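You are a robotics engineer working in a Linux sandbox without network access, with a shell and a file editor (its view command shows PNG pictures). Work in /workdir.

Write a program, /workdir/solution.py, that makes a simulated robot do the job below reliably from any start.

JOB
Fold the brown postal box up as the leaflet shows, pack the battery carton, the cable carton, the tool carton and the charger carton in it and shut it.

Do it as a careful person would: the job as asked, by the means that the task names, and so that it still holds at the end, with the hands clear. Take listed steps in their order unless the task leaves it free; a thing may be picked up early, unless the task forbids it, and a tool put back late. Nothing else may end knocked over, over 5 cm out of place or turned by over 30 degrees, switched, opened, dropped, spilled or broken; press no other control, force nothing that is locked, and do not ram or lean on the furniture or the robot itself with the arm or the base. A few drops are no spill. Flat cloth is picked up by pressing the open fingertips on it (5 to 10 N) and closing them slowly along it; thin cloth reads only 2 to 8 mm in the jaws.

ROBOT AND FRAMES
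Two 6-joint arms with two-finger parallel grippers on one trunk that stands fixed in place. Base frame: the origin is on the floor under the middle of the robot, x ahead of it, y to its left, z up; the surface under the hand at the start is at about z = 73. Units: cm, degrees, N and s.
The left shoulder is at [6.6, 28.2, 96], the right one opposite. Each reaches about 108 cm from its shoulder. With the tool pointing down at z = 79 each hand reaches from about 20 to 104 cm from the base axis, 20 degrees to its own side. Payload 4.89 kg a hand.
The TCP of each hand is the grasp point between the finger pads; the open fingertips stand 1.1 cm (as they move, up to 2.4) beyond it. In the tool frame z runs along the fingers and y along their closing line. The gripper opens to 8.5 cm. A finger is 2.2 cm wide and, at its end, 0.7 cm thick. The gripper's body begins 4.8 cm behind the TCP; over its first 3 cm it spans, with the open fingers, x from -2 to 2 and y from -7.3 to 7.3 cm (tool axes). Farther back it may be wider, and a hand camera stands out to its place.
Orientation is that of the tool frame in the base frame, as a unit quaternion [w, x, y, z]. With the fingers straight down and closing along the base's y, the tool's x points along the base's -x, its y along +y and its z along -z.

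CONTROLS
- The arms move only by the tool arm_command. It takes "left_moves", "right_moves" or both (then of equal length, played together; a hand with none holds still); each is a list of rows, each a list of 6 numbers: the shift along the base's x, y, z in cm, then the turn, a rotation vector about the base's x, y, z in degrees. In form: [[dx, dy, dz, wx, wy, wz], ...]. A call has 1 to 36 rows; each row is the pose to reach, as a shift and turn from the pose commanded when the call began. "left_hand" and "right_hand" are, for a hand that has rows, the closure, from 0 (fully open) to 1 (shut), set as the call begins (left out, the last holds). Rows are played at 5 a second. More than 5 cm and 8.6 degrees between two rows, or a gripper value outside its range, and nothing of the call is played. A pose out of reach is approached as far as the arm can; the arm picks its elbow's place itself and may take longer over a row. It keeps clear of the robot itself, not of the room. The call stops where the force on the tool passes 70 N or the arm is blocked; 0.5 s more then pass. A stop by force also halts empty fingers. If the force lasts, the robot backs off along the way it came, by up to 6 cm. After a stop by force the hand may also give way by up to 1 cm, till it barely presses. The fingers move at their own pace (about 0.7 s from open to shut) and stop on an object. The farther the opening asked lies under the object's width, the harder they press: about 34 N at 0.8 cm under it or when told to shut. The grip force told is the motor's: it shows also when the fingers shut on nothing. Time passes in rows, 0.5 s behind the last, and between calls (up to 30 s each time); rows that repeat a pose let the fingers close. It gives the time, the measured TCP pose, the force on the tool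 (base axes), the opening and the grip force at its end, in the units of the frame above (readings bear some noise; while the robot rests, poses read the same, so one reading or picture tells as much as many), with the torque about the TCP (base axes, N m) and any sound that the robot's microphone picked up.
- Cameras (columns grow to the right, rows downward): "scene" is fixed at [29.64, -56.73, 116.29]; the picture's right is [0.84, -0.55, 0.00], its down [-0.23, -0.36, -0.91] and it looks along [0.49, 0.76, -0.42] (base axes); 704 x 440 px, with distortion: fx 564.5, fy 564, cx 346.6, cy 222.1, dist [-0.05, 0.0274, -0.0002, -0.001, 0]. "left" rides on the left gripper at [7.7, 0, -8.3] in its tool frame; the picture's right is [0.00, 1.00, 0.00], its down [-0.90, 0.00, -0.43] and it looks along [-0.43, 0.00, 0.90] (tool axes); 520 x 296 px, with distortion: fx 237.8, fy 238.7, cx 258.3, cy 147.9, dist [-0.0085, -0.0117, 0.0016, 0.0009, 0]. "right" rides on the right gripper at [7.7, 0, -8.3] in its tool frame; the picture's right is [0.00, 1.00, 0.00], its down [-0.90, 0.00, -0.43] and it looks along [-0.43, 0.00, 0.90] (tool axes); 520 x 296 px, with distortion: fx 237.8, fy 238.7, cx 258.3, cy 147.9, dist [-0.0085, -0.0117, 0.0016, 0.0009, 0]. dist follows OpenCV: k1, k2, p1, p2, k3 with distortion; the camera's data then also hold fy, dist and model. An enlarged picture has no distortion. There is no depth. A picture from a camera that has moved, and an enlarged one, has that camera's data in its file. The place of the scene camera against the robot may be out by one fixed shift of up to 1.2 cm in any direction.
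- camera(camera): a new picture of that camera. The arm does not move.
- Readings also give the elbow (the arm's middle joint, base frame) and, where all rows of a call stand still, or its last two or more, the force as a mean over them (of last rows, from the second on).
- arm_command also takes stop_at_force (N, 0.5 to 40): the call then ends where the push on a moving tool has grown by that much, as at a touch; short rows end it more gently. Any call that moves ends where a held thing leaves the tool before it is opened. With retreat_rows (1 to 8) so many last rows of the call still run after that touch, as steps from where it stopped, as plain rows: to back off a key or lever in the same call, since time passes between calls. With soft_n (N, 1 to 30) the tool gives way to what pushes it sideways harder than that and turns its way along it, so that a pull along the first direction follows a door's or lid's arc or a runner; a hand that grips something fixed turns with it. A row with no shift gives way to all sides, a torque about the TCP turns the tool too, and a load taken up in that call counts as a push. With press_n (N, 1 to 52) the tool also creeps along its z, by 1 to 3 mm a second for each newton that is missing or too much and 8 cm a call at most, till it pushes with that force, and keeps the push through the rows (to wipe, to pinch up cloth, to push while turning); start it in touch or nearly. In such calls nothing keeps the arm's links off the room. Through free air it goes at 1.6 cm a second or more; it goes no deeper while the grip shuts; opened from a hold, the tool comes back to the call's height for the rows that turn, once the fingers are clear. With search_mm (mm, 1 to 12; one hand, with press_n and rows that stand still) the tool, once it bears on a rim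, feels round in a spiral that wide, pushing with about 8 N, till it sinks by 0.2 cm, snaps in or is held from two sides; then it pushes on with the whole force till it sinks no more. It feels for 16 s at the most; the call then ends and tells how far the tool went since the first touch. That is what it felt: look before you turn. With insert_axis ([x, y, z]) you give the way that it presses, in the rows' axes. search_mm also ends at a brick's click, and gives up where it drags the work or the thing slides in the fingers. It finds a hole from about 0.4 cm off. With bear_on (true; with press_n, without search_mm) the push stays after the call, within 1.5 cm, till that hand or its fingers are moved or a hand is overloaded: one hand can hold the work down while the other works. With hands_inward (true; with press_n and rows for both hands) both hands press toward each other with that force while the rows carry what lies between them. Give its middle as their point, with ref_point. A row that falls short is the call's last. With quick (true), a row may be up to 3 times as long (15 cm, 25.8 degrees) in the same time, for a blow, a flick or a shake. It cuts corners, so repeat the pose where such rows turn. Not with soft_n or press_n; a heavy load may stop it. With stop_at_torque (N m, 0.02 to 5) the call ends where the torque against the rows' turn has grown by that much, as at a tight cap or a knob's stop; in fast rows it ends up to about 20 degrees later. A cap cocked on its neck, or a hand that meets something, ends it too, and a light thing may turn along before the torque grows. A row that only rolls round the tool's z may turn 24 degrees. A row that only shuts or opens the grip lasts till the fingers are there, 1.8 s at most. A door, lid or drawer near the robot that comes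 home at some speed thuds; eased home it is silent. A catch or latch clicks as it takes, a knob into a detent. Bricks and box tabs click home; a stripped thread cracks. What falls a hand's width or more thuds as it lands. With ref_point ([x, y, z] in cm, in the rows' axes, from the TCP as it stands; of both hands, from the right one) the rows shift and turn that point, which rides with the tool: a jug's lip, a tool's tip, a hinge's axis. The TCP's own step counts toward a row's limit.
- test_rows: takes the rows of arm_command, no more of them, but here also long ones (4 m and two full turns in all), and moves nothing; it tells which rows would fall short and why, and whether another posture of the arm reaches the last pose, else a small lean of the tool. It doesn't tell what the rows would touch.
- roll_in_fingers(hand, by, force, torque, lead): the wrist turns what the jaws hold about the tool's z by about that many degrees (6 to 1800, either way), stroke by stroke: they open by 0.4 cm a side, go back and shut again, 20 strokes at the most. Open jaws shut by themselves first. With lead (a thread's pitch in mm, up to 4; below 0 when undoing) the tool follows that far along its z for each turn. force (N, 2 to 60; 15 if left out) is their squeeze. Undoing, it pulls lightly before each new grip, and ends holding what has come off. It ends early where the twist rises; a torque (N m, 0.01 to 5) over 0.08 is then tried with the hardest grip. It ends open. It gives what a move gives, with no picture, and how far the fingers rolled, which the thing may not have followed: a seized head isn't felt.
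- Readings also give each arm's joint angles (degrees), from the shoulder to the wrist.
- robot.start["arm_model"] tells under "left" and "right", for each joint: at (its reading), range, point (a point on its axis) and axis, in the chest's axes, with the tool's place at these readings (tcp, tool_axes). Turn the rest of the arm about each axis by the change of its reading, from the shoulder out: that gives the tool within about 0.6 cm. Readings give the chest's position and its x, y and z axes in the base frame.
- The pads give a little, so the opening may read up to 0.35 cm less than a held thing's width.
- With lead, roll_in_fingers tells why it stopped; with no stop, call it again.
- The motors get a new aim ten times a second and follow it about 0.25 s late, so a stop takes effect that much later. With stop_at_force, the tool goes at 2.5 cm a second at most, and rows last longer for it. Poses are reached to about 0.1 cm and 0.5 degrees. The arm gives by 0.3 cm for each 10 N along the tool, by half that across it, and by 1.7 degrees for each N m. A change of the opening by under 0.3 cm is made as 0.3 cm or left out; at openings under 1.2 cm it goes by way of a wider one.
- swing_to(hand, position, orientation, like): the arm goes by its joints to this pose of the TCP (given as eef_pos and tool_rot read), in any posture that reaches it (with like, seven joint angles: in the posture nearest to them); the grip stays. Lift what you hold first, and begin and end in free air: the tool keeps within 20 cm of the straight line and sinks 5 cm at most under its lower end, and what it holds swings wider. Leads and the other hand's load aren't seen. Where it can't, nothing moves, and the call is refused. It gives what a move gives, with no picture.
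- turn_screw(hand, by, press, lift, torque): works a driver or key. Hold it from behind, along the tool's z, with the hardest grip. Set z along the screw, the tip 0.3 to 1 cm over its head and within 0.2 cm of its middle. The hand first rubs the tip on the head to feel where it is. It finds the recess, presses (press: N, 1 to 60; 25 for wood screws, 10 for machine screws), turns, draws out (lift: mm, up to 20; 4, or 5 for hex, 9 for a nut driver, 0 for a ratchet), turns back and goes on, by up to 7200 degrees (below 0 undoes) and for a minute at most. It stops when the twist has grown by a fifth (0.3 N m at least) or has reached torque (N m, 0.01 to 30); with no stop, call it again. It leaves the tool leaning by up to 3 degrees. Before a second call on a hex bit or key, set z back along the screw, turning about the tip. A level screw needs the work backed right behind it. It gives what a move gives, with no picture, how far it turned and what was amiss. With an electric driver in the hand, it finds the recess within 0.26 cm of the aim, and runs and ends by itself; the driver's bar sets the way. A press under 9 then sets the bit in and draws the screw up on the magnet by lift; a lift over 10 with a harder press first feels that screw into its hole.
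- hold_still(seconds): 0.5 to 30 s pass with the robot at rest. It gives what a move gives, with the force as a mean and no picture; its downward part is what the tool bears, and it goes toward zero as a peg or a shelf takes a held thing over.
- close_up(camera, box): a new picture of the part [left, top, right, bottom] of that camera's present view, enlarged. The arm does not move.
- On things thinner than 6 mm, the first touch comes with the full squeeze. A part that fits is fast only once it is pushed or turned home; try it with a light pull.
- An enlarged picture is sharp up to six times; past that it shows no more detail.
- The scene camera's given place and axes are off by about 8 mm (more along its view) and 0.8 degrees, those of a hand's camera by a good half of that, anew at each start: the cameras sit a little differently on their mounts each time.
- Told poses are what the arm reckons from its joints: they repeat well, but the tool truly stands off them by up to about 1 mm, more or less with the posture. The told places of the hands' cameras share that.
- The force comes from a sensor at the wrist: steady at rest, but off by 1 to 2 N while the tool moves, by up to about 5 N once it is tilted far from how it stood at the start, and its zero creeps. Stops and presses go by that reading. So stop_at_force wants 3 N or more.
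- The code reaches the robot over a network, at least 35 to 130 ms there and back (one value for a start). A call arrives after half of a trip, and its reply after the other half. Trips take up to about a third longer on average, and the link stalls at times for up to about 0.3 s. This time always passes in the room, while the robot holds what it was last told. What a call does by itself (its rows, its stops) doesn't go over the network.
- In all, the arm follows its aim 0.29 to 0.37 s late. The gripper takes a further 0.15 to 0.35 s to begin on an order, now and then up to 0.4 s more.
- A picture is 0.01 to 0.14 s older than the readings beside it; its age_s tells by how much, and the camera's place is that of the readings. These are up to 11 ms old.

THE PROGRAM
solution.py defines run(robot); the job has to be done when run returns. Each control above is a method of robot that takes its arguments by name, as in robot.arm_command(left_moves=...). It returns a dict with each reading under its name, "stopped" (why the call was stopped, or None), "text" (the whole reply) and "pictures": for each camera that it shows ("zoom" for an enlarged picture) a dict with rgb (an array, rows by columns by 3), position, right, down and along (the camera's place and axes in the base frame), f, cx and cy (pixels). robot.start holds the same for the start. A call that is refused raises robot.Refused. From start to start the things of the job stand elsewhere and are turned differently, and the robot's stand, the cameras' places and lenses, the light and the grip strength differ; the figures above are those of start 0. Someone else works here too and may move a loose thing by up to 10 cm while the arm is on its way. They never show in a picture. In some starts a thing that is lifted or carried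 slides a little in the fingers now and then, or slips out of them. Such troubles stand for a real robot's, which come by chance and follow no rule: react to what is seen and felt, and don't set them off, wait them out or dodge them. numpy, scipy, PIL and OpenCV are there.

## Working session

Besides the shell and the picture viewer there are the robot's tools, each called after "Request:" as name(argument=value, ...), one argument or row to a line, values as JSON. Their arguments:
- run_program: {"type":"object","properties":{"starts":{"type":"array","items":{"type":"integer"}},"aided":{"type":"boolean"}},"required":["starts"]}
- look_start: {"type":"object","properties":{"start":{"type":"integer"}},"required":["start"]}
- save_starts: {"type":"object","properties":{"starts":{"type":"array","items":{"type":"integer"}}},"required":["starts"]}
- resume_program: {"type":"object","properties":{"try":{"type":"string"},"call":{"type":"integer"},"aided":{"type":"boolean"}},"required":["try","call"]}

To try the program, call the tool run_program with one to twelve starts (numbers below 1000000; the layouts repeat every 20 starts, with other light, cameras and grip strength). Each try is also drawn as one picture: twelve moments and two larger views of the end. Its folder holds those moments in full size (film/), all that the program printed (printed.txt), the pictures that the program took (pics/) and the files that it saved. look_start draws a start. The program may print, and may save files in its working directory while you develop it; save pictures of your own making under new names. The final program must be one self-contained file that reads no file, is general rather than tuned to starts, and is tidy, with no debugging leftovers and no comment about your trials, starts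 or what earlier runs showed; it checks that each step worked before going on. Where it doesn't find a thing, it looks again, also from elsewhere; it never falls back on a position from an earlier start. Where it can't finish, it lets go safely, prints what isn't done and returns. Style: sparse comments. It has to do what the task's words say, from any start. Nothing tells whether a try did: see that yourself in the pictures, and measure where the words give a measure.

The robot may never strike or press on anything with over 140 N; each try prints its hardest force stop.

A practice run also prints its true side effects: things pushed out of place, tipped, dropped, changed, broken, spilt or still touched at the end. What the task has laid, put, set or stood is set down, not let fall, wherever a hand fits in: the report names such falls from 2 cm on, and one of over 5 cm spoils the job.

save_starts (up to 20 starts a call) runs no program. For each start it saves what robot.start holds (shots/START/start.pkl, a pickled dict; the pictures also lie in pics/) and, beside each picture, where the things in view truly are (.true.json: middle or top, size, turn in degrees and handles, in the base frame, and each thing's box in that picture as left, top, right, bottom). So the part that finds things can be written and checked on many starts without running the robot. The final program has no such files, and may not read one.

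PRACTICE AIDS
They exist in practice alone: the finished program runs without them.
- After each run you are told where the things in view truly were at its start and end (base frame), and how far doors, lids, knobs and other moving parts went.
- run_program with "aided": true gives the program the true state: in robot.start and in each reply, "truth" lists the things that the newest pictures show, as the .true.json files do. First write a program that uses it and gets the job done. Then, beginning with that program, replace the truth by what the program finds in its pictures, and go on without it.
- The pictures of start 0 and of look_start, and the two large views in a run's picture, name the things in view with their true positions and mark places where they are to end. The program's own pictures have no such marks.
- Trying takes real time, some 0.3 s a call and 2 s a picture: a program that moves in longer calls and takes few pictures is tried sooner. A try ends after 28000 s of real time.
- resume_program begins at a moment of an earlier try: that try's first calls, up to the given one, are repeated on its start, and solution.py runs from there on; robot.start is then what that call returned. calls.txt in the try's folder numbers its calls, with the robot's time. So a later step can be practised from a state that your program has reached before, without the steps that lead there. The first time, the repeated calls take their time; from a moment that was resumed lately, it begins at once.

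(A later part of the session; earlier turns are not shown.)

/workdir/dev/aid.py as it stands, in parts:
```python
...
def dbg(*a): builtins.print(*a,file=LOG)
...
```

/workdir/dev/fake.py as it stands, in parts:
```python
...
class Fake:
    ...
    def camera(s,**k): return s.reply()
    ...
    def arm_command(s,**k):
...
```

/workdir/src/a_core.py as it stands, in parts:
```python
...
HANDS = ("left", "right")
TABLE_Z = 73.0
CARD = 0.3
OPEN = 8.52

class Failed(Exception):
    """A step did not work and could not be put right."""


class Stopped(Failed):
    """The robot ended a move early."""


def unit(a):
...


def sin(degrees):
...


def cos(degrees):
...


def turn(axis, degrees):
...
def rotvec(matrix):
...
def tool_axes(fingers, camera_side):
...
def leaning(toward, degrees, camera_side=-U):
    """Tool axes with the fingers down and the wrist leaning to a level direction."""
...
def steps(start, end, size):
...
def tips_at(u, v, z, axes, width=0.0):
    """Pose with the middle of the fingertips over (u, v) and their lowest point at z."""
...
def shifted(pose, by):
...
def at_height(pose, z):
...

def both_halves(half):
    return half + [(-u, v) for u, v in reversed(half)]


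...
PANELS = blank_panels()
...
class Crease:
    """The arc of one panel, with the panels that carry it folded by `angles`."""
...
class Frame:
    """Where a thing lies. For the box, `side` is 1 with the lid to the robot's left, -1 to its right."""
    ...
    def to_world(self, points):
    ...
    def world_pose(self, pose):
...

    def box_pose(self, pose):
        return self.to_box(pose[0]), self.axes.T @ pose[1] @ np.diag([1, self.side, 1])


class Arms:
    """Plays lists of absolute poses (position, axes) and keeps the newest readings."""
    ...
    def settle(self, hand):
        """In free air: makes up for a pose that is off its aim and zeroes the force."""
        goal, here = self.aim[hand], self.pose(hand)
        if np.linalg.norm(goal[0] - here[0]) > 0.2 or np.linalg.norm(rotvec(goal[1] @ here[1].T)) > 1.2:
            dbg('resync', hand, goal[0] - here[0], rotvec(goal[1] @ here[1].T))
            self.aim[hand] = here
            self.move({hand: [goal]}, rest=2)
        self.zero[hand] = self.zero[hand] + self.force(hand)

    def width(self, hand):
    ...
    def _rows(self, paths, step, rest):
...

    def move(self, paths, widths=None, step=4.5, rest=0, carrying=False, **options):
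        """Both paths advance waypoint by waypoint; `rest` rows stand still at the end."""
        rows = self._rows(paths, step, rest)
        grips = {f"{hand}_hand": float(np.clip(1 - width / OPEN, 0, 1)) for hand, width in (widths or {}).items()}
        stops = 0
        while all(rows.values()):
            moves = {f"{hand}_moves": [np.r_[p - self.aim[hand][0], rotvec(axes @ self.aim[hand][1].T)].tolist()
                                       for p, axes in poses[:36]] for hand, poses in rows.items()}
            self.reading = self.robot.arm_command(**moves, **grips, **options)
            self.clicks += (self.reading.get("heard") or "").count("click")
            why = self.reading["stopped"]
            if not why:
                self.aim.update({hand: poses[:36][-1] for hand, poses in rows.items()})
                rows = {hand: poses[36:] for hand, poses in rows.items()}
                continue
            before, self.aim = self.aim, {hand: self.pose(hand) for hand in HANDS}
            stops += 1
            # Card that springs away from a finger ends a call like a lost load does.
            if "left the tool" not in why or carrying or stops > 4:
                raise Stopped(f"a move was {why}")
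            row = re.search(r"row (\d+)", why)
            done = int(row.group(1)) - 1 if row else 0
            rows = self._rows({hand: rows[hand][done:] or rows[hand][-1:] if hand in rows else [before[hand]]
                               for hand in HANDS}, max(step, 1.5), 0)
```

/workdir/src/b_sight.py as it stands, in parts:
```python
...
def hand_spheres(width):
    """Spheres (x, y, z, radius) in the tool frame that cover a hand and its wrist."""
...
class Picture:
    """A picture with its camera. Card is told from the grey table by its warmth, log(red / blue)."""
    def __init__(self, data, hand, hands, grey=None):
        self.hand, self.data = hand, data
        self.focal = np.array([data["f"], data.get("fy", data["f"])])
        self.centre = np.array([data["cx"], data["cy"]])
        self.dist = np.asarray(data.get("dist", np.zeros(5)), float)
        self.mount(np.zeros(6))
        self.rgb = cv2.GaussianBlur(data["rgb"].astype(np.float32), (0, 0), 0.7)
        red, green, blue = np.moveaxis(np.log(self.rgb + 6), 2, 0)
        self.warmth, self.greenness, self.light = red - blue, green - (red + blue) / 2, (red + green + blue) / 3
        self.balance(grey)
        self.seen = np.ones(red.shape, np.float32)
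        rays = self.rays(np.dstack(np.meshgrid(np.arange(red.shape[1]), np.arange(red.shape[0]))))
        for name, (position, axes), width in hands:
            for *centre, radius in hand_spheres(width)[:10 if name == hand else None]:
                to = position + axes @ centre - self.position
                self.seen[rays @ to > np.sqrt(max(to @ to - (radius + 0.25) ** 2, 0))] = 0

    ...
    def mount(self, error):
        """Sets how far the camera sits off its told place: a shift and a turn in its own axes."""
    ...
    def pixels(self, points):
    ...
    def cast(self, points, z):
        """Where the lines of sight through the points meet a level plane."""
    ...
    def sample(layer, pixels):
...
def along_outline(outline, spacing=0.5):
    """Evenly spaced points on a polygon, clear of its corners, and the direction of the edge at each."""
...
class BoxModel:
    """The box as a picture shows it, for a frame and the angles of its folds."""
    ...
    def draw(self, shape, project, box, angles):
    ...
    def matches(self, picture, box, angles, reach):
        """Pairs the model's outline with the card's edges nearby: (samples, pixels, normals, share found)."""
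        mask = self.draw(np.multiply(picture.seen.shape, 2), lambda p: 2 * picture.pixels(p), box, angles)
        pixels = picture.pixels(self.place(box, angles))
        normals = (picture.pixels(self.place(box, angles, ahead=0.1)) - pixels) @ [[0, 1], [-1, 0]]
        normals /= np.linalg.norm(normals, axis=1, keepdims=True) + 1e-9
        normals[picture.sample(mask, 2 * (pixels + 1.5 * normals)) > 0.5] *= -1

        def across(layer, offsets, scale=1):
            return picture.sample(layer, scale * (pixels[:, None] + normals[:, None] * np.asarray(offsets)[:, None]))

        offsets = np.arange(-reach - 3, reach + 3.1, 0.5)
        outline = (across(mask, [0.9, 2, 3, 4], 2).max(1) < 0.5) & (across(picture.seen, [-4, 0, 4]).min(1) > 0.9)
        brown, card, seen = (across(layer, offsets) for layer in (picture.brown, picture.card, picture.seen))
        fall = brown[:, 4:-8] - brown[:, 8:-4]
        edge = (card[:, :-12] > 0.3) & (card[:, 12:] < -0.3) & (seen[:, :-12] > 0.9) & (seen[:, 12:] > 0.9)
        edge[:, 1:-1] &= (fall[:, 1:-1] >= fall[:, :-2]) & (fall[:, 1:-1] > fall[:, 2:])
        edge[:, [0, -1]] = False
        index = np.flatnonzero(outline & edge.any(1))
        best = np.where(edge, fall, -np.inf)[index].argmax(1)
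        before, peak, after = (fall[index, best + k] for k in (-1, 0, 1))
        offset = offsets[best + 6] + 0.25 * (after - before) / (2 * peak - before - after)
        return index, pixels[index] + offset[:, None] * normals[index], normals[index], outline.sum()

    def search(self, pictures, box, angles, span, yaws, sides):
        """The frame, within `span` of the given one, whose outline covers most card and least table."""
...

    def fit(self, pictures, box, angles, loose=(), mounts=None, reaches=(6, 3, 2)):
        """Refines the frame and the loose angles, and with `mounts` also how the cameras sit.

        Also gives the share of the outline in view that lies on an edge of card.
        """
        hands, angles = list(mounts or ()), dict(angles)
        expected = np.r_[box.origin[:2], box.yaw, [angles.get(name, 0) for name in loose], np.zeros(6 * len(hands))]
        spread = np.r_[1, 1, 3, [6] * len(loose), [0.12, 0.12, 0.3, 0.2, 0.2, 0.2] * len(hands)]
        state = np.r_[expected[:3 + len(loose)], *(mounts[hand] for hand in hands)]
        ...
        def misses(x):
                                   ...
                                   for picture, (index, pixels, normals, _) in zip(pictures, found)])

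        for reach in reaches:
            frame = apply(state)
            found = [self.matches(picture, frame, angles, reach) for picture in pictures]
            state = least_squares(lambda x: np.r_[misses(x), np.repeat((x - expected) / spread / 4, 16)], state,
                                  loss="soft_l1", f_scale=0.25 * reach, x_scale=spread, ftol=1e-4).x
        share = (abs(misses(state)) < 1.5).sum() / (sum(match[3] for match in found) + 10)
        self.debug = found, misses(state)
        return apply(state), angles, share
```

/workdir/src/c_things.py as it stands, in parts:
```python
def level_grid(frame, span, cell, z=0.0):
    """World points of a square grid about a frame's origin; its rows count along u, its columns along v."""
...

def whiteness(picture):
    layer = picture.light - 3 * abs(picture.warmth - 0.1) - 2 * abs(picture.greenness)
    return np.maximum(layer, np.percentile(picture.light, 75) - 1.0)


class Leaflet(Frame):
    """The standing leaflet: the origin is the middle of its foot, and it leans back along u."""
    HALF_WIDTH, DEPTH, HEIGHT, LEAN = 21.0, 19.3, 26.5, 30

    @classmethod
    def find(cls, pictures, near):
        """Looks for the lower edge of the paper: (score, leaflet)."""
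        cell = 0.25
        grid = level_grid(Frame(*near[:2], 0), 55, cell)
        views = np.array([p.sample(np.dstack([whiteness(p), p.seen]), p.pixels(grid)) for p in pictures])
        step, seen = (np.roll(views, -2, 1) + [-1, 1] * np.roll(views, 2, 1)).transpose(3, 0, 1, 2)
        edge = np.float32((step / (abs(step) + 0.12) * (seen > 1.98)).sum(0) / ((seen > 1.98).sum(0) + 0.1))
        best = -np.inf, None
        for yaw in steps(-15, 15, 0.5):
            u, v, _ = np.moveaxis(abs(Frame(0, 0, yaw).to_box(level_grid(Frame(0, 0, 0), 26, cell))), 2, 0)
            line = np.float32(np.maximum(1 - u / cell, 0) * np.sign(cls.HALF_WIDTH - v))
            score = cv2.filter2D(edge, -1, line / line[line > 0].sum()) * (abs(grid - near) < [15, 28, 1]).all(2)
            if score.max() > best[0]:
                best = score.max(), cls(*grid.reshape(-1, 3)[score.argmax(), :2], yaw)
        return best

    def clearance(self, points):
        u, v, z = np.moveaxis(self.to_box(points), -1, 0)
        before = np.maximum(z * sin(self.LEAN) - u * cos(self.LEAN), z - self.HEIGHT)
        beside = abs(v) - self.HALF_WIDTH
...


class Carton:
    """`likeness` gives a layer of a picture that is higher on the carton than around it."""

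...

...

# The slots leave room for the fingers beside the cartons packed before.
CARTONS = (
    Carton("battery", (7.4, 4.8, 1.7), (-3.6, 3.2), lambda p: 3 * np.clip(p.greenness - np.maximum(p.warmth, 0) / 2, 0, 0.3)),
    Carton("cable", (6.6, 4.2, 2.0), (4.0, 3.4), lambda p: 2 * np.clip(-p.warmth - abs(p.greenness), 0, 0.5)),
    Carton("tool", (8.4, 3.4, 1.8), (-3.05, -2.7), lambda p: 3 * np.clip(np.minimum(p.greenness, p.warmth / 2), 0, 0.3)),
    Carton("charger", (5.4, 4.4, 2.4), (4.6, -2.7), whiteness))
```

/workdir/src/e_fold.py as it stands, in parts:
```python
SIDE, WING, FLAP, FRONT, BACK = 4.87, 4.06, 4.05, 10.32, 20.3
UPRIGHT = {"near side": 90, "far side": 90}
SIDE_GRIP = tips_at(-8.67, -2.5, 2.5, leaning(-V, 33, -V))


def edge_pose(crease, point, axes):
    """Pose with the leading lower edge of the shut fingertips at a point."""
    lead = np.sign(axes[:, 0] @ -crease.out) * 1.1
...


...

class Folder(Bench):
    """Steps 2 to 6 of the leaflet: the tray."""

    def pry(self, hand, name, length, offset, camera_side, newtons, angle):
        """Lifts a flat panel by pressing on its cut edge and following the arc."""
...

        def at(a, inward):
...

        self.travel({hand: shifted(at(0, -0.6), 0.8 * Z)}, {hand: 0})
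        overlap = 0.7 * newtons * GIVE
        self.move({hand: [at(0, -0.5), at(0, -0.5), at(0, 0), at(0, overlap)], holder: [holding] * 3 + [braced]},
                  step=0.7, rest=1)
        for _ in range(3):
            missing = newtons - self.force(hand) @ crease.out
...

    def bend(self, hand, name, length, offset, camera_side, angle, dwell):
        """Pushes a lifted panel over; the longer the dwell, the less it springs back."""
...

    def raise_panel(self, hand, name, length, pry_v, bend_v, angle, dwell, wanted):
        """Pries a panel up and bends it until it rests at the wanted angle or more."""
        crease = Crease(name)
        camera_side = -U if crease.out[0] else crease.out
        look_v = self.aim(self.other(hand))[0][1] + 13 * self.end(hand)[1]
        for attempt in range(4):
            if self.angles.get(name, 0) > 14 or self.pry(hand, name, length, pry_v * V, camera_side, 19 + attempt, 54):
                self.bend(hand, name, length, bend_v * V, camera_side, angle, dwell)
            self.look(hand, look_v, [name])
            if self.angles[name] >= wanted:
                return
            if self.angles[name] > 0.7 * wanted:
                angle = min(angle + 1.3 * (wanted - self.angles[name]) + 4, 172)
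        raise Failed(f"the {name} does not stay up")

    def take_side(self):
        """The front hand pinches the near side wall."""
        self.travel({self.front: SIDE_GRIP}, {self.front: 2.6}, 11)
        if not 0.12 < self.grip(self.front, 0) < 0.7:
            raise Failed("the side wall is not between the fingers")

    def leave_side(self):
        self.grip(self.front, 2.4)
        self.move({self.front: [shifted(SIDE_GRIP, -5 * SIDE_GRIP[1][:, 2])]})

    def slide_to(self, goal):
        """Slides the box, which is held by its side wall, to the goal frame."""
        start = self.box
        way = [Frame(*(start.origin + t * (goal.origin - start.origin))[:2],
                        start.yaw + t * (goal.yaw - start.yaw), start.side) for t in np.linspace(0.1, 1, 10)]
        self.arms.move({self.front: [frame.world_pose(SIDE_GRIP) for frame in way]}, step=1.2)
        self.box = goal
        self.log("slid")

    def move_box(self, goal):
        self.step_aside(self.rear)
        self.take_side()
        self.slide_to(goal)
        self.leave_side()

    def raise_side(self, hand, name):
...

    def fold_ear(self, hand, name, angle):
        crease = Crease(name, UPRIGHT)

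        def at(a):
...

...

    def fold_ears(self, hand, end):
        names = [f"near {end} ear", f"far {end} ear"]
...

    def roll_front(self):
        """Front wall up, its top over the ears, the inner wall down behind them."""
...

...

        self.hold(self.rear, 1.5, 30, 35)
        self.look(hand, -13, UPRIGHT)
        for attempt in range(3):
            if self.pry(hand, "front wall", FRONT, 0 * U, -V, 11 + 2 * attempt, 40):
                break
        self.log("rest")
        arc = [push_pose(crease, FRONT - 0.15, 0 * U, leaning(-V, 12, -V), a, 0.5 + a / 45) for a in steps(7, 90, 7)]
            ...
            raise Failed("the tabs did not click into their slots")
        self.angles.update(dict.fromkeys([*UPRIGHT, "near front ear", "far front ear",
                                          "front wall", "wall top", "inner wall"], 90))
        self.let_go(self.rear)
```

```bash
cd /workdir && cp -r src tmp/src_034 && python3 - <<'E'
s=open('src/a_core.py').read()
s=s.replace('''class Failed(Exception):
    """A step did not work and could not be put right."""


class Stopped(Failed):
    """The robot ended a move early."""
''','''class Failed(Exception):
    """A step did not work."""


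class Slipped(Failed):
    """The carried thing is no longer in the fingers."""
''')
s=s.replace("            dbg('resync', hand, goal[0] - here[0], rotvec(goal[1] @ here[1].T))\n","")
s=s.replace("to_box","to_local").replace("box_pose","local_pose")
a=s.index("    def move(self, paths, widths=None")
s=s[:a]+'''    def move(self, paths, widths=None, step=4.5, rest=0, carrying=False, guard=None):
        """Both paths advance waypoint by waypoint; `rest` rows stand still at the end.

        With a `guard` force the move ends at a touch, and tells whether it did.
        """
        rows = self._rows(paths, step, rest)
        options = {f"{hand}_hand": float(np.clip(1 - width / OPEN, 0, 1)) for hand, width in (widths or {}).items()}
        if guard:
            options["stop_at_force"] = guard
        stops = 0
        while all(rows.values()):
            moves = {f"{hand}_moves": [np.r_[p - self.aim[hand][0], rotvec(axes @ self.aim[hand][1].T)].tolist()
                                       for p, axes in poses[:36]] for hand, poses in rows.items()}
            self.reading = self.robot.arm_command(**moves, **options)
            self.clicks += (self.reading.get("heard") or "").count("click")
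            why = self.reading["stopped"] or next((key for key in self.reading if "out of reach" in key), None)
            if not why:
                self.aim.update({hand: poses[:36][-1] for hand, poses in rows.items()})
                rows = {hand: poses[36:] for hand, poses in rows.items()}
                continue
            before, self.aim = self.aim, {hand: self.pose(hand) for hand in HANDS}
            stops += 1
            lost = "left the tool" in why
            if lost and carrying:
                raise Slipped(why)
            if guard and not lost and self.reading["stopped"]:
                return True
            if not lost or stops > 4:
                raise Failed(why)
            # Card that springs away from a finger ends a call like a lost load does.
            row = re.search(r"row (\\d+)", why)
            done = int(row.group(1)) - 1 if row else 0
            rows = self._rows({hand: rows[hand][done:] or rows[hand][-1:] if hand in rows else [before[hand]]
                               for hand in HANDS}, max(step, 1.5), 0)
        return False
'''
s=s.replace('''def both_halves(half):''','''def rectangle(u0, u1, v0, v1):
    return np.array([[u0, v0, 0], [u1, v0, 0], [u1, v1, 0], [u0, v1, 0]], float)


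def both_halves(half):''')
open('src/a_core.py','w').write(s)

s=open('src/b_sight.py').read()
s=s.replace("        self.debug = found, misses(state)\n","")
s=s.replace("(samples, pixels, normals, share found)","(samples, pixels, normals, samples in view)")
s=s.replace('''    def fit(self, pictures''','''    def scan(self, pictures, box, angles, loose):
        """Rough angles of the loose panels; where the outline doesn't tell, the expected ones stay."""
        angles = dict(angles)
        for name in loose:
            expected = angles.get(name, 0)
            angles[name] = max([expected, *range(-12, 121, 4)], key=lambda a: -0.7 * abs(a - expected) + sum(
                np.vdot(self.draw(p.seen.shape, p.pixels, box, {**angles, name: a}), p.card * p.seen) for p in pictures))
        return angles

    def fit(self, pictures''')
open('src/b_sight.py','w').write(s)

s=open('src/c_things.py').read().replace("to_box","to_local")
a=s.index("class Carton:"); b=s.index("# The slots leave room")
s=s[:a]+'''def edge_share(view, axis, offset, length, cell):
    """For each cell, how clearly the view falls off outward along a line of this length and offset."""
    band = max(0.3, 2 * cell)
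    reach = round((abs(offset) + 1.3 * band) / cell)
    inside = (abs(offset) - np.sign(offset) * cell * np.arange(-reach, reach + 1)) / band
    kernel = inside * np.exp(-2 * inside ** 2)
    kernel -= kernel.mean()
    fall = cv2.filter2D(view, -1, np.expand_dims(2 * kernel / abs(kernel).sum(), 1 - axis))
    return cv2.blur(softened(fall), (int(0.9 * length / cell) | 1, 1)[::1 - 2 * axis])


class Carton:
    """Its length lies along its frame's u. `likeness` makes a layer that is higher on it than around it."""

    def __init__(self, name, size, slot, likeness):
        self.name, self.likeness = f"{name} carton", likeness
        self.length, self.width, self.height = size
        self.slot = np.array([*slot, CARD])
        self.outline = rectangle(-0.5, 0.5, -0.5, 0.5) * size

    def grasp(self, base, camera_side=-U):
        return tips_at(*base[:2], base[2] + self.height - 1.25, tool_axes(-Z, camera_side), self.width)

    def _best(self, picture, layer, near, span, cell, twists):
        best = -np.inf, near
        for yaw in near.yaw + twists:
            frame = Frame(*near.origin[:2], yaw, z=near.origin[2])
            grid = level_grid(frame, span + 5, cell)
            foot, top = (picture.sample(layer, picture.pixels(grid + z * Z)) for z in (0, self.height))
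            to_camera = (picture.position - grid) @ frame.axes
            sides = []
            for axis, across, along in ((0, self.length, self.width), (1, self.width, self.length)):
                for offset in (-across / 2, across / 2):
                    upper, lower = (edge_share(view, axis, offset, along, cell) for view in (top, foot))
                    sides.append(np.maximum(upper, lower * (to_camera[..., axis] / offset > 1)))
            score = (np.mean(sides, 0) + np.min(sides, 0)) / 2 * (np.linalg.norm(grid - near.origin, axis=2) <= span)
            if score.max() > best[0]:
                best = score.max(), Frame(*grid.reshape(-1, 3)[score.argmax(), :2], yaw, z=near.origin[2])
        return best

    def find(self, picture, near, span, twist=90, ignore=None):
        """The place within `span` of a frame at which all four edges show best: (score, frame)."""
        layer = np.float32(self.likeness(picture))
        if ignore is not None:
            layer[ignore] = layer.min()
        near = self._best(picture, layer, near, span, 0.3, steps(-twist, twist, 10))[1]
        return self._best(picture, layer, near, 0.7, 0.08, steps(-twist, twist, 15) / 11)


'''+s[b:]
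s=s.replace('''def whiteness(picture):''','''def softened(contrast):
    return contrast / (abs(contrast) + 0.12)


def whiteness(picture):''')
s=s.replace("(step / (abs(step) + 0.12) * (seen > 1.98))","(softened(step) * (seen > 1.98))")
s=s.replace("HALF_WIDTH, DEPTH, HEIGHT, LEAN = 21.0, 19.3, 26.5, 30","HALF_WIDTH, HEIGHT = 21.0, 26.5\n    FACING = np.array([-cos(30), 0, sin(30)])")
a=s.index("    def clearance"); b=s.index("def edge_share")
s=s[:a]+'''    def covers(self, picture):
        eye, rays = self.to_local(picture.position), picture.sight @ self.axes
        hits = eye - rays * (eye @ self.FACING / np.minimum(rays @ self.FACING, -1e-6))[..., None]
        return (abs(hits[..., 1]) < self.HALF_WIDTH) & (hits[..., 2] > 0) & (hits[..., 2] < self.HEIGHT)

    def clearance(self, points):
        points = self.to_local(points)
        before = np.maximum(points @ self.FACING, points[..., 2] - self.HEIGHT)
        beside = abs(points[..., 1]) - self.HALF_WIDTH
        return np.where((before > 0) & (beside > 0), np.hypot(before, beside), np.maximum(before, beside))


'''+s[b:]
s+='''

class Eyes:
    """The hand cameras, with what is known of their mounts and colour casts."""

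    def __init__(self, arms):
        self.arms, self.model = arms, BoxModel()
        self.mounts = {hand: np.zeros(6) for hand in HANDS}
        self.greys = {}

    def picture(self, hand):
        data = self.arms.robot.camera(camera=hand)["pictures"][hand]
        hands = [(name, self.arms.pose(name), self.arms.width(name)) for name in HANDS]
        picture = Picture(data, hand, hands, self.greys.get(hand))
        picture.mount(self.mounts[hand])
        return picture

    def calibrate(self, pictures, box):
        """Fits the flat blank and the cameras' mounts together."""
        mounts = {hand: np.zeros(6) for hand in HANDS}
        box, _, share = self.model.fit(pictures, box, {}, (), mounts, (10, 6, 3, 2))
        if share < 0.8:
            raise Failed("the flat box is not in sight")
        self.mounts = mounts
        self.greys = {hand: np.median([p.grey for p in pictures if p.hand == hand], 0) for hand in HANDS}
        return box

    def box(self, pictures, box, angles, loose):
        """Finds the box again, and the angles of the loose panels."""
        def fit(start):
            return self.model.fit(pictures, start, self.model.scan(pictures, start, angles, loose), loose)

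        best = fit(box)
        if best[2] < 0.8:
            found = self.model.search(pictures, box, angles, 16, box.yaw + steps(-45, 45, 3), [box.side])
            best = max(best, fit(found), key=lambda result: result[2])
        if best[2] < 0.55:
            raise Failed("the box is not in sight")
        return best[:2]
'''
open('src/c_things.py','w').write(s)

s=open('src/b_sight.py').read()
s=s.replace("        rays = self.rays(np.dstack(","        self.sight = self.rays(np.dstack(").replace("self.seen[rays @ to","self.seen[self.sight @ to")
open('src/b_sight.py','w').write(s)
E
cat > src/d_bench.py <<'E'


CLEAR = 9.0
GIVE = 0.04
DOWN = tool_axes(-Z, -U)
ARM_BASES = {"left": np.array([6.0, 42.0, 96.0]), "right": np.array([6.0, -42.0, 96.0])}
AHEAD = Frame(60, 0, 0)
CLOSER_VIEWS = ((19, 42, 70), (19, 34, 0), (19, 38, -70))
CARTON_SEEN = 0.56


def spare_reach(hand, pose):
    """How much farther the arm could stretch at this pose."""
    wrist = pose[0] - 24.2 * pose[1][:, 2] - ARM_BASES[hand]
    return 80.5 - np.hypot(np.sqrt(wrist[0] ** 2 + wrist[1] ** 2 - 13.3 ** 2) - 10, wrist[2])


def view_pose(hand, target, height, camera_side):
    """Pose from which the hand camera sees a point past the fingers, as steeply as the reach allows."""
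    for slant in range(0, 40, 4):
        axes = leaning(-camera_side, 17 - slant, camera_side)
        pose = target + height * (cos(slant) * Z + sin(slant) * camera_side) - axes @ [7.7, 0, -8.3], axes
        if spare_reach(hand, pose) > 1.5:
            break
    return pose


def apart(a, b, outline):
    """The farthest that a point of the outline moves from one frame to the other."""
    return np.linalg.norm(a.to_world(outline) - b.to_world(outline), axis=1).max()


class Bench:
    """Moves and looks in the box frame. `front` and `rear` are the hands at those ends."""

    def __init__(self, robot):
        self.arms = Arms(robot)
        self.eyes = Eyes(self.arms)
        self.box, self.angles = AHEAD, {}
        self.rear, self.front = HANDS
        self.leaflet, self.places = None, {}

    def other(self, hand):
        return self.front if hand == self.rear else self.rear

    def end(self, hand):
        return V if hand == self.rear else -V

    def nearer_hand(self, point):
        return min(HANDS, key=lambda hand: np.linalg.norm(point - ARM_BASES[hand]))

    def aim(self, hand):
        return self.box.local_pose(self.arms.aim[hand])

    def pose(self, hand):
        return self.box.local_pose(self.arms.pose(hand))

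    def force(self, hand):
        return self.arms.force(hand) @ self.box.axes

    def move(self, paths, widths=None, **how):
        return self.arms.move({hand: [self.box.world_pose(pose) for pose in path] for hand, path in paths.items()},
                              widths, **how)

    def grip(self, hand, width):
        self.move({hand: [self.aim(hand)]}, {hand: width}, rest=1)
        return self.arms.width(hand)

    def before_leaflet(self, pose, gap):
        """The pose, drawn back to stand at least `gap` in front of the leaflet's foot."""
        if self.leaflet is None:
            return pose
        excess = max(self.leaflet.to_local(self.box.to_world(pose[0]))[0] + gap, 0)
        return shifted(pose, -excess * self.leaflet.axes[:, 0] @ self.box.axes)

    def travel(self, goals, widths=None, height=CLEAR, **how):
        """Up, across in front of the leaflet and down to each goal, which lies in free air."""
        paths = {}
        for hand, goal in goals.items():
            start, end = (at_height(pose, max(height, pose[0][2])) for pose in (self.aim(hand), goal))
            paths[hand] = [start, self.before_leaflet(start, 7), self.before_leaflet(end, 7), end, goal]
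        self.move(paths, widths, rest=2, **how)
        for hand in goals:
            self.arms.settle(hand)

    def sink(self, hand, pose):
        if self.move({hand: [pose]}, step=0.5, rest=2, guard=6):
            raise Failed("something is in the hand's way")
        self.arms.settle(hand)

    def aside(self, hand):
        return tips_at(-6, 7 + 33 * self.end(hand)[1], 20, DOWN)

    def step_aside(self, *hands):
        self.travel({hand: self.aside(hand) for hand in hands}, height=14)

    def press(self, hand, pose, newtons):
        """Presses straight down from a touch pose, correcting for the give of the arm."""
        self.move({hand: [pose, shifted(pose, -newtons * GIVE * (Z + 0.3 * U))]}, step=0.8, rest=1)
        for _ in range(4):
            missing = newtons * Z - self.force(hand)
            if np.linalg.norm(missing) < 2 + 0.07 * newtons:
                break
            self.move({hand: [shifted(self.aim(hand), -GIVE * (missing + 0.3 * missing[2] * U))]}, rest=1)

    def hold(self, hand, v, lean, newtons, look_v, width=3.5):
        """Holds the blank down on its middle line with two fingertips while the other hand looks on."""
        other = self.other(hand)
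        pose = tips_at(0, v, CARD, leaning(self.end(hand), lean, self.end(hand)), width)
        self.travel({hand: shifted(pose, 6 * Z), other: self.aside(other)}, {hand: width}, 12)
        self.look(other, look_v)
        self.sink(hand, shifted(pose, 0.8 * Z))
        self.press(hand, pose, newtons)
        self.look(other, look_v)

    def let_go(self, hand):
        touch = self.pose(hand)
        self.move({hand: [touch, shifted(touch, Z)]}, {hand: self.arms.width(hand) + 0.8}, step=0.8)

    def withdraw(self):
        for hand in HANDS:
            self.move({hand: [self.pose(hand)]})
            self.grip(hand, self.arms.width(hand) + 1.5)
        self.travel({hand: at_height(self.aside(hand), 29) for hand in HANDS}, height=25, step=3)

    def view(self, hand, point, height):
        pose = view_pose(hand, self.box.to_world(point), height, -self.box.axes[:, 0])
        self.travel({hand: self.box.local_pose(pose)}, {hand: OPEN}, 14)
        return self.eyes.picture(hand)

    def look(self, hand, v, loose=(), u=-1, height=34):
        """Measures the box's place and its loose panels from above."""
        before = self.box
        self.box, self.angles = self.eyes.box([self.view(hand, [u, v, 0], height)], before, self.angles, loose)
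        if apart(before, self.box, PANELS["bottom"].outline) > 2:
            raise Failed("the box has moved")

    def pair(self, centre, spread, height, yaw=0):
        """A picture from each hand, taken to either side of a point."""
        poses = {hand: view_pose(hand, centre + side * spread * V, height, turn(Z, yaw) @ -U)
                 for hand, side in zip(HANDS, (1, -1))}
        self.arms.move({hand: [shifted(self.arms.aim[hand], 5 * Z), poses[hand]] for hand in HANDS},
                       dict.fromkeys(HANDS, OPEN), rest=2)
        return [self.eyes.picture(hand) for hand in HANDS]

    def closer_pairs(self, box):
        return [picture for view in CLOSER_VIEWS for picture in self.pair(box.to_world(7 * V), *view)]

    def spot(self, carton, pictures, near=None, span=36):
        """Notes where the carton shows best, and tells whether it shows."""
        best = CARTON_SEEN
        for picture in pictures:
            middle = picture.cast(picture.position + picture.axes[:, 2], TABLE_Z)
            score, place = carton.find(picture, near or Frame(*middle[:2], 0), span, ignore=self.leaflet.covers(picture))
            if score > best:
                u, v, _ = self.box.to_local(place.origin)
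                place.origin[2] = TABLE_Z + CARD * (abs(u) < 8.7 and -8.2 < v < 32.4)
                best, self.places[carton] = score, place
            if best > 0.7:
                break
        return best > CARTON_SEEN

    def survey(self):
        pictures = self.pair(AHEAD.origin, 27, 55)
        box = self.eyes.model.search(pictures, AHEAD, {}, 36, range(-88, 89, 4), (1, -1))
        pictures += self.closer_pairs(box)
        self.box = self.eyes.calibrate(pictures, box)
        self.rear, self.front = HANDS[::self.box.side]
        score, leaflet = Leaflet.find(pictures, self.box.to_world(7 * V) + 20 * U)
        if score < 0.45:
            raise Failed("the leaflet is not in sight")
        self.leaflet = leaflet
        for carton in CARTONS:
            self.spot(carton, pictures)

    def take_stock(self, loose):
        """Finds everything anew after a step went wrong."""
        pictures = self.pair(AHEAD.origin, 27, 55)
        self.box, self.angles = self.eyes.box(pictures, self.box, self.angles, loose)
        for carton in CARTONS:
            self.spot(carton, pictures)
E
cat > src/e_pack.py <<'E'


OVER_RIM, OVER_TABLE = 6.3, 3.2
ON_LID = 23 * V


class Packer(Bench):
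    """Handles the cartons."""

    def seek(self, carton, hand=None):
        """Looks at the carton from close by; if it isn't there, for it from farther off."""
        for attempt in range(3):
            if attempt == 1:
                self.spot(carton, self.pair(AHEAD.origin, 27, 55))
            elif attempt == 2:
                self.spot(carton, self.pair(AHEAD.origin + 8 * U, 38, 48) + self.closer_pairs(self.box))
            if carton in self.places:
                near = self.places[carton]
                hand = hand or self.nearer_hand(near.origin)
                hover = self.before_leaflet(at_height((self.box.to_local(near.origin), DOWN), 17), 1)
                self.travel({hand: hover, self.other(hand): self.aside(self.other(hand))}, {hand: OPEN}, 17)
                if self.spot(carton, [self.eyes.picture(hand)], near, 14):
                    return self.places[carton]
            hand = None
        raise Failed(f"the {carton.name} is not in sight")

    def best_grasp(self, carton, opening):
        """Of the two grasps across the carton, the one with room and with the camera toward the free table."""
        place, spheres = self.places[carton], hand_spheres(opening)
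        base, lengthwise = self.box.to_local(place.origin), place.axes[:, 0] @ self.box.axes

        def merit(pose):
            room = self.leaflet.clearance(self.box.to_world(pose[0] + spheres[:, :3] @ pose[1].T)) - spheres[:, 3]
            return min(room.min(), 1.0) + pose[1][:, 0] @ unit(-40 * U - base)

        return max((carton.grasp(base, side * lengthwise) for side in (1, -1)), key=merit)

    def pick(self, hand, carton):
        opening = carton.width + 1.6
        above = shifted(self.best_grasp(carton, opening), OVER_RIM * Z)
        self.travel({hand: above, self.other(hand): self.aside(self.other(hand))}, {hand: opening}, 12)
        if not self.spot(carton, [self.eyes.picture(hand)], self.places[carton], 1.5):
            return False
        place = self.places[carton]
        lengthwise = place.axes[:, 0] @ self.box.axes
        grasp = carton.grasp(self.box.to_local(place.origin), lengthwise * np.sign(lengthwise @ above[1][:, 0]))
        if not self.move({hand: [shifted(grasp, 5 * Z), grasp]}, step=0.5, guard=6):
            if abs(self.grip(hand, carton.width - 1.2) - carton.width + 0.1) < 0.5:
                return True
            self.grip(hand, max(opening, self.arms.width(hand) + 0.5))
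        self.move({hand: [shifted(grasp, OVER_RIM * Z)]})
        return False

    def offset_in_hand(self, hand, carton):
        """How far the carton has slid in the fingers, in the box's axes."""
        position, axes = self.arms.pose(hand)
        base = position - carton.grasp(np.zeros(3))[0][2] * Z
        picture, yaw = self.eyes.picture(hand), np.degrees(np.arctan2(axes[1, 0], axes[0, 0]))
        found = [carton.find(picture, Frame(*base[:2], yaw, z=base[2] - sunk), 2.5, 0) for sunk in (0, 0.6, 1.1)]
        score, place = max(found, key=lambda result: result[0] + 0.03 * result[1].origin[2])
        return (place.origin - base) @ self.box.axes * [1, 0, 1] * (score > CARTON_SEEN)

    def carry(self, hand, carton, goal, height):
        self.travel({hand: goal}, height=height, step=3, carrying=True)
        if self.arms.width(hand) < carton.width - 0.7:
            raise Slipped("the fingers are empty")

    def lower(self, hand, pose):
        """Lowers the load until it stands; tells how far above the pose that is."""
        self.move({hand: [pose]}, step=0.5, guard=6, carrying=True)
        return self.pose(hand)[0][2] - pose[0][2]

    def release(self, hand, carton):
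        self.grip(hand, carton.width + 0.45)
        self.move({hand: [at_height(self.aim(hand), 12)]}, step=2)

    def deliver(self, hand, carton, spot):
        start = self.aim(hand)
        gate = at_height((start[0] * min(1, 15.5 / abs(start[0]).max()), DOWN), start[0][2] + OVER_TABLE)
        if abs(start[0]).max() > 17:
            self.carry(hand, carton, gate, gate[0][2])
        above = shifted(carton.grasp(spot), OVER_RIM * Z)
        for _ in range(3):
            self.carry(hand, carton, above, above[0][2])
            box = self.eyes.box([self.eyes.picture(self.other(hand))], self.box, self.angles, ())[0]
            if apart(box, self.box, PANELS["bottom"].outline) > 0.6:
                self.box = box
            goal = shifted(carton.grasp(spot), -self.offset_in_hand(hand, carton) * [1, 1, 0.5])
            self.carry(hand, carton, shifted(goal, OVER_RIM * Z), 0)
            if self.lower(hand, goal) < 3.2:
                return
        raise Failed(f"the {carton.name} does not go into the box")

    def put(self, carton, spot):
        """Brings the carton to a spot in the box frame and sees that it lies there."""
        hand = None
        for attempt in range(7):
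            place = self.seek(carton, hand)
            corners = self.box.to_local(place.to_world(carton.outline))
            if (abs(corners - spot) - abs(carton.outline))[:, :2].max() < 0.6 + 0.15 * attempt:
                return
            hand = self.nearer_hand(place.origin)
            if not self.pick(hand, carton):
                continue
            taken_at = self.arms.aim[hand]
            try:
                self.deliver(hand, carton, spot)
            except Slipped:
                pass
            except Failed:
                back = self.box.local_pose(taken_at)
                self.carry(hand, carton, shifted(back, OVER_RIM * Z), CLEAR + 1)
                self.lower(hand, back)
                raise
            finally:
                self.places[carton] = Frame(*self.arms.pose(hand)[0][:2], 0, z=TABLE_Z + CARD)
                self.release(hand, carton)
        raise Failed(f"the {carton.name} does not get to its place")

    def room(self, carton, frames, outlines):
        """The gap between the carton and some outlines that lie in any of these frames."""
        points = self.places[carton].to_world(along_outline(carton.outline)[0])
        points = np.concatenate([frame.to_local(points)[:, :2] for frame in frames]).tolist()
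        contours = [np.float32(outline[:, :2]) for outline in outlines]
        return min(-cv2.pointPolygonTest(contour, point, True) for contour in contours for point in points)

    def make_room(self, outlines, frames=None):
        """Cartons that are in the way wait on the flat lid."""
        for carton in list(self.places):
            if self.room(carton, frames or [self.box], outlines) < 0.1 and self.places[carton].origin[2] == TABLE_Z:
                self.put(carton, carton.slot + ON_LID)

    def pack(self):
        self.step_aside(self.rear)
        self.look(self.front, 3)
        for carton in CARTONS * 2:
            self.put(carton, carton.slot)
E
git mv 2>/dev/null; mv src/e_fold.py src/f_fold.py; python3 - <<'E'
import re
s=open('/workdir/src/f_fold.py').read()
s=re.sub(r'\n *self\.log\(.*\)','',s)
s=s.replace('''UPRIGHT = {"near side": 90, "far side": 90}
''','''UPRIGHT = {"near side": 90, "far side": 90}
ROLLED = ["front wall", "wall top", "inner wall"]
LEAFLET_GAP = 19.0
FINGER_ROOM = {"near side": rectangle(-17.5, 0, -7.5, 5), "far side": rectangle(0, 17.5, -8, 8),
               "ears": rectangle(-13.5, 13.5, -13.5, 13.5), "front wall": rectangle(-2.5, 2.5, -22.5, 0)}
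''')
s=s.replace("class Folder(Bench):","class Folder(Packer):")
s=s.replace('''def edge_pose(''','''def with_children(name):
    return [name] + [child for child, panel in PANELS.items() if panel.parent == name]


def way_between(start, goal, count):
    return [Frame(*(start.origin + t * (goal.origin - start.origin))[:2], start.yaw + t * (goal.yaw - start.yaw), start.side)
            for t in np.linspace(0, 1, count + 1)[1:]]


def edge_pose(''',1)
s=s.replace('''        self.travel({hand: shifted(at(0, -0.6), 0.8 * Z)}, {hand: 0})
        overlap = 0.7 * newtons * GIVE
        self.move({hand: [at(0, -0.5), at(0, -0.5), at(0, 0), at(0, overlap)], holder: [holding] * 3 + [braced]},
                  step=0.7, rest=1)
''','''        self.travel({hand: shifted(at(0, -0.6), 3.2 * Z)}, {hand: 0})
        self.sink(hand, shifted(at(0, -0.6), 0.6 * Z))
        overlap = 0.7 * newtons * GIVE
        approach = [shifted(at(0, -0.4), 0.25 * Z), shifted(at(0, -0.1), 0.25 * Z), at(0, -0.1), at(0, -0.1)]
        self.move({hand: approach + [at(0, overlap)], holder: [holding] * 4 + [braced]}, step=0.7, rest=1)
''')
a=s.index("    def raise_panel"); b=s.index("    def fold_ear(")
s=s[:a]+'''    def raise_panel(self, hand, name, length, pry_v, bend_v, angle, dwell, wanted):
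        """Pries a panel up and bends it until it rests at the wanted angle or more."""
        crease = Crease(name)
        camera_side = -U if crease.out[0] else crease.out
        look_v = self.aim(self.other(hand))[0][1] + 13 * self.end(hand)[1]
        for attempt in range(4):
            standing = self.angles.get(name, 0)
            if standing >= wanted:
                return
            if standing > 0.7 * wanted:
                angle = min(angle + 1.3 * (wanted - standing) + 4, 172)
            if standing > 0.7 * wanted or self.pry(hand, name, length, pry_v * V, camera_side, 19 + attempt, 54):
                self.bend(hand, name, length, bend_v * V, camera_side, angle, dwell)
            self.look(hand, look_v, with_children(name), 4 * crease.out[0] - 1)
        if self.angles[name] < wanted:
            raise Failed(f"the {name} does not stay up")

    def take_side(self):
        """The front hand pinches the near side wall."""
        self.travel({self.front: shifted(SIDE_GRIP, 4 * Z), self.rear: self.aside(self.rear)}, {self.front: 2.6}, 11)
        self.look(self.rear, 14)
        self.step_aside(self.rear)
        self.move({self.front: [shifted(SIDE_GRIP, 3.5 * Z)]})
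        self.sink(self.front, SIDE_GRIP)
        if not 0.12 < self.grip(self.front, 0) < 0.7:
            raise Failed("the side wall is not between the fingers")

    def leave_side(self):
        self.grip(self.front, 2.4)
        self.move({self.front: [shifted(SIDE_GRIP, -5 * SIDE_GRIP[1][:, 2])]})

    def slide_to(self, goal):
        """Slides the box to the goal frame by its near side wall."""
        if apart(self.box, goal, PANELS["lid"].outline) < 1:
            return
        self.take_side()
        self.arms.move({self.front: [frame.world_pose(SIDE_GRIP) for frame in way_between(self.box, goal, 10)]}, step=1.2)
        self.box = goal
        self.leave_side()

    def square_to_leaflet(self, y, gap=LEAFLET_GAP):
        return Frame(*self.leaflet.to_world([-gap, y - self.leaflet.to_world(-gap * U)[1], 0])[:2],
                     self.leaflet.yaw, self.box.side)

    def pull_clear(self):
        """Makes room for a hand between the blank and the leaflet, by a way that passes the cartons."""
        lying = [panel.outline for name, panel in PANELS.items() if name not in with_children("near side")]
        needed = [outline for name, outline in FINGER_ROOM.items() if name != "near side"]
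        middle = self.box.to_world(7 * V)[1] - 7 * self.box.side

        def merit(shift):
            way = way_between(self.box, self.square_to_leaflet(middle + shift), 5)
            gaps = [min(self.room(carton, way, lying), self.room(carton, way[-1:], needed)) for carton in self.places]
            return sum(2 + min(gap, 1.5) ** 0.5 for gap in gaps if gap >= 0.1) - 0.05 * abs(shift)

        goal = self.square_to_leaflet(middle + max(steps(-5, 5, 0.5), key=merit))
        self.make_room(lying, way_between(self.box, goal, 5))
        self.slide_to(goal)

    def raise_side(self, hand, name):
        away = self.end(hand)[1]
        self.make_room([FINGER_ROOM[name]])
        self.hold(self.other(hand), -3.5 * away, 35, 45, 9 * away)
        self.raise_panel(hand, name, SIDE, -2.5 * away, 5.5 * away, 152, 45, 78)
        self.let_go(self.other(hand))

    def raise_sides(self):
        if self.angles.get("near side", 0) < 78:
            self.raise_side(self.front, "near side")
        self.pull_clear()
        self.raise_side(self.nearer_hand(self.box.to_world(17 * U)), "far side")

'''+s[b:]
a=s.index("    def fold_ears"); b=s.index("    def roll_front")
s=s[:a]+'''    def fold_ears(self, end):
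        names = [f"near {end} ear", f"far {end} ear"]
        self.make_room([FINGER_ROOM["ears"]])
        if end == "front":
            hand = self.front
            self.hold(self.rear, 3.5, 35, 35, -10)
        else:
            hand = self.rear
            self.hold(self.front, -10.5, 25, 25, 10, width=6)
        for attempt in range(3):
            for name in names:
                if self.angles.get(name, 0) < 60:
                    self.fold_ear(hand, name, 159 + 3 * attempt)
                    self.angles[name] = 90
            self.look(hand, 10 * self.end(hand)[1], [*UPRIGHT, *names])
            if min(self.angles[name] for name in names) >= 60:
                return self.let_go(self.other(hand))
        raise Failed(f"the {end} ears do not stay in")

'''+s[b:]
s=s.replace('''        self.hold(self.rear, 1.5, 30, 35)
        self.look(hand, -13, UPRIGHT)
        for attempt in range(3):
            if self.pry(hand, "front wall", FRONT, 0 * U, -V, 11 + 2 * attempt, 40):
                break
''','''        self.make_room([FINGER_ROOM["front wall"]])
        self.hold(self.rear, 1.5, 30, 35, -13)
        if self.angles.get("front wall", 0) < 25:
            if not any(self.pry(hand, "front wall", FRONT, 0 * U, -V, newtons, 40) for newtons in (11, 13, 15)):
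                raise Failed("the front wall does not lift")
''')
s=s.replace('''dict.fromkeys([*UPRIGHT, "near front ear", "far front ear",
                                          "front wall", "wall top", "inner wall"], 90)''','''dict.fromkeys([*UPRIGHT, *ROLLED], 90)''')
open('/workdir/src/f_fold.py','w').write(s)
E
grep -n "pried front" runs/029_*/log.txt | cut -c1-170; grep -n "pried.*\(side\|wing\)" runs/029_start10/log.txt | cut -c1-170
```

```text
runs/029_start0/log.txt:27:#90 t=244 pried front wall 0.41: [66.4 9.8 0] F=28 T=13 I=12 L(1 6 34|3.7) R(-0 -4 0|0.0)
runs/029_start10/log.txt:27:#93 t=253 pried front wall 0.56: [67.0 -7.7 -1] F=26 T=14 I=13 L(-3 7 34|3.6) R(0 -4 -0|0.0)
runs/029_start2/log.txt:27:#89 t=237 pried front wall 0.36: [50.0 18.1 -179] F=28 T=13 I=11 L(0 3 0|0.0) R(-0 -8 34|3.8)
runs/029_start5/log.txt:27:#89 t=242 pried front wall 0.46: [49.5 -6.1 0] F=27 T=13 I=12 L(0 8 34|3.7) R(2 -4 0|0.0)
4:#21 t=34 pried near side 0.53: [71.2 -7.6 -2] Ls=52 L(6 -4 44|3.8) R(-11 0 6|0.0)
11:#44 t=100 pried far side 0.85: [67.0 -7.6 -1] Rs=50 L(-8 2 48|3.6) R(9 0 2|0.0)
48:#188 t=436 pried near wing 0.60: [67.0 -11.9 -1] Lw=51 L(-11 1 7|0.0) R(4 -2 41|3.7)
52:#197 t=457 pried far wing 0.73: [67.0 -11.9 -1] Rw=51 L(8 1 3|0.0) R(-8 -1 45|3.8)
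```

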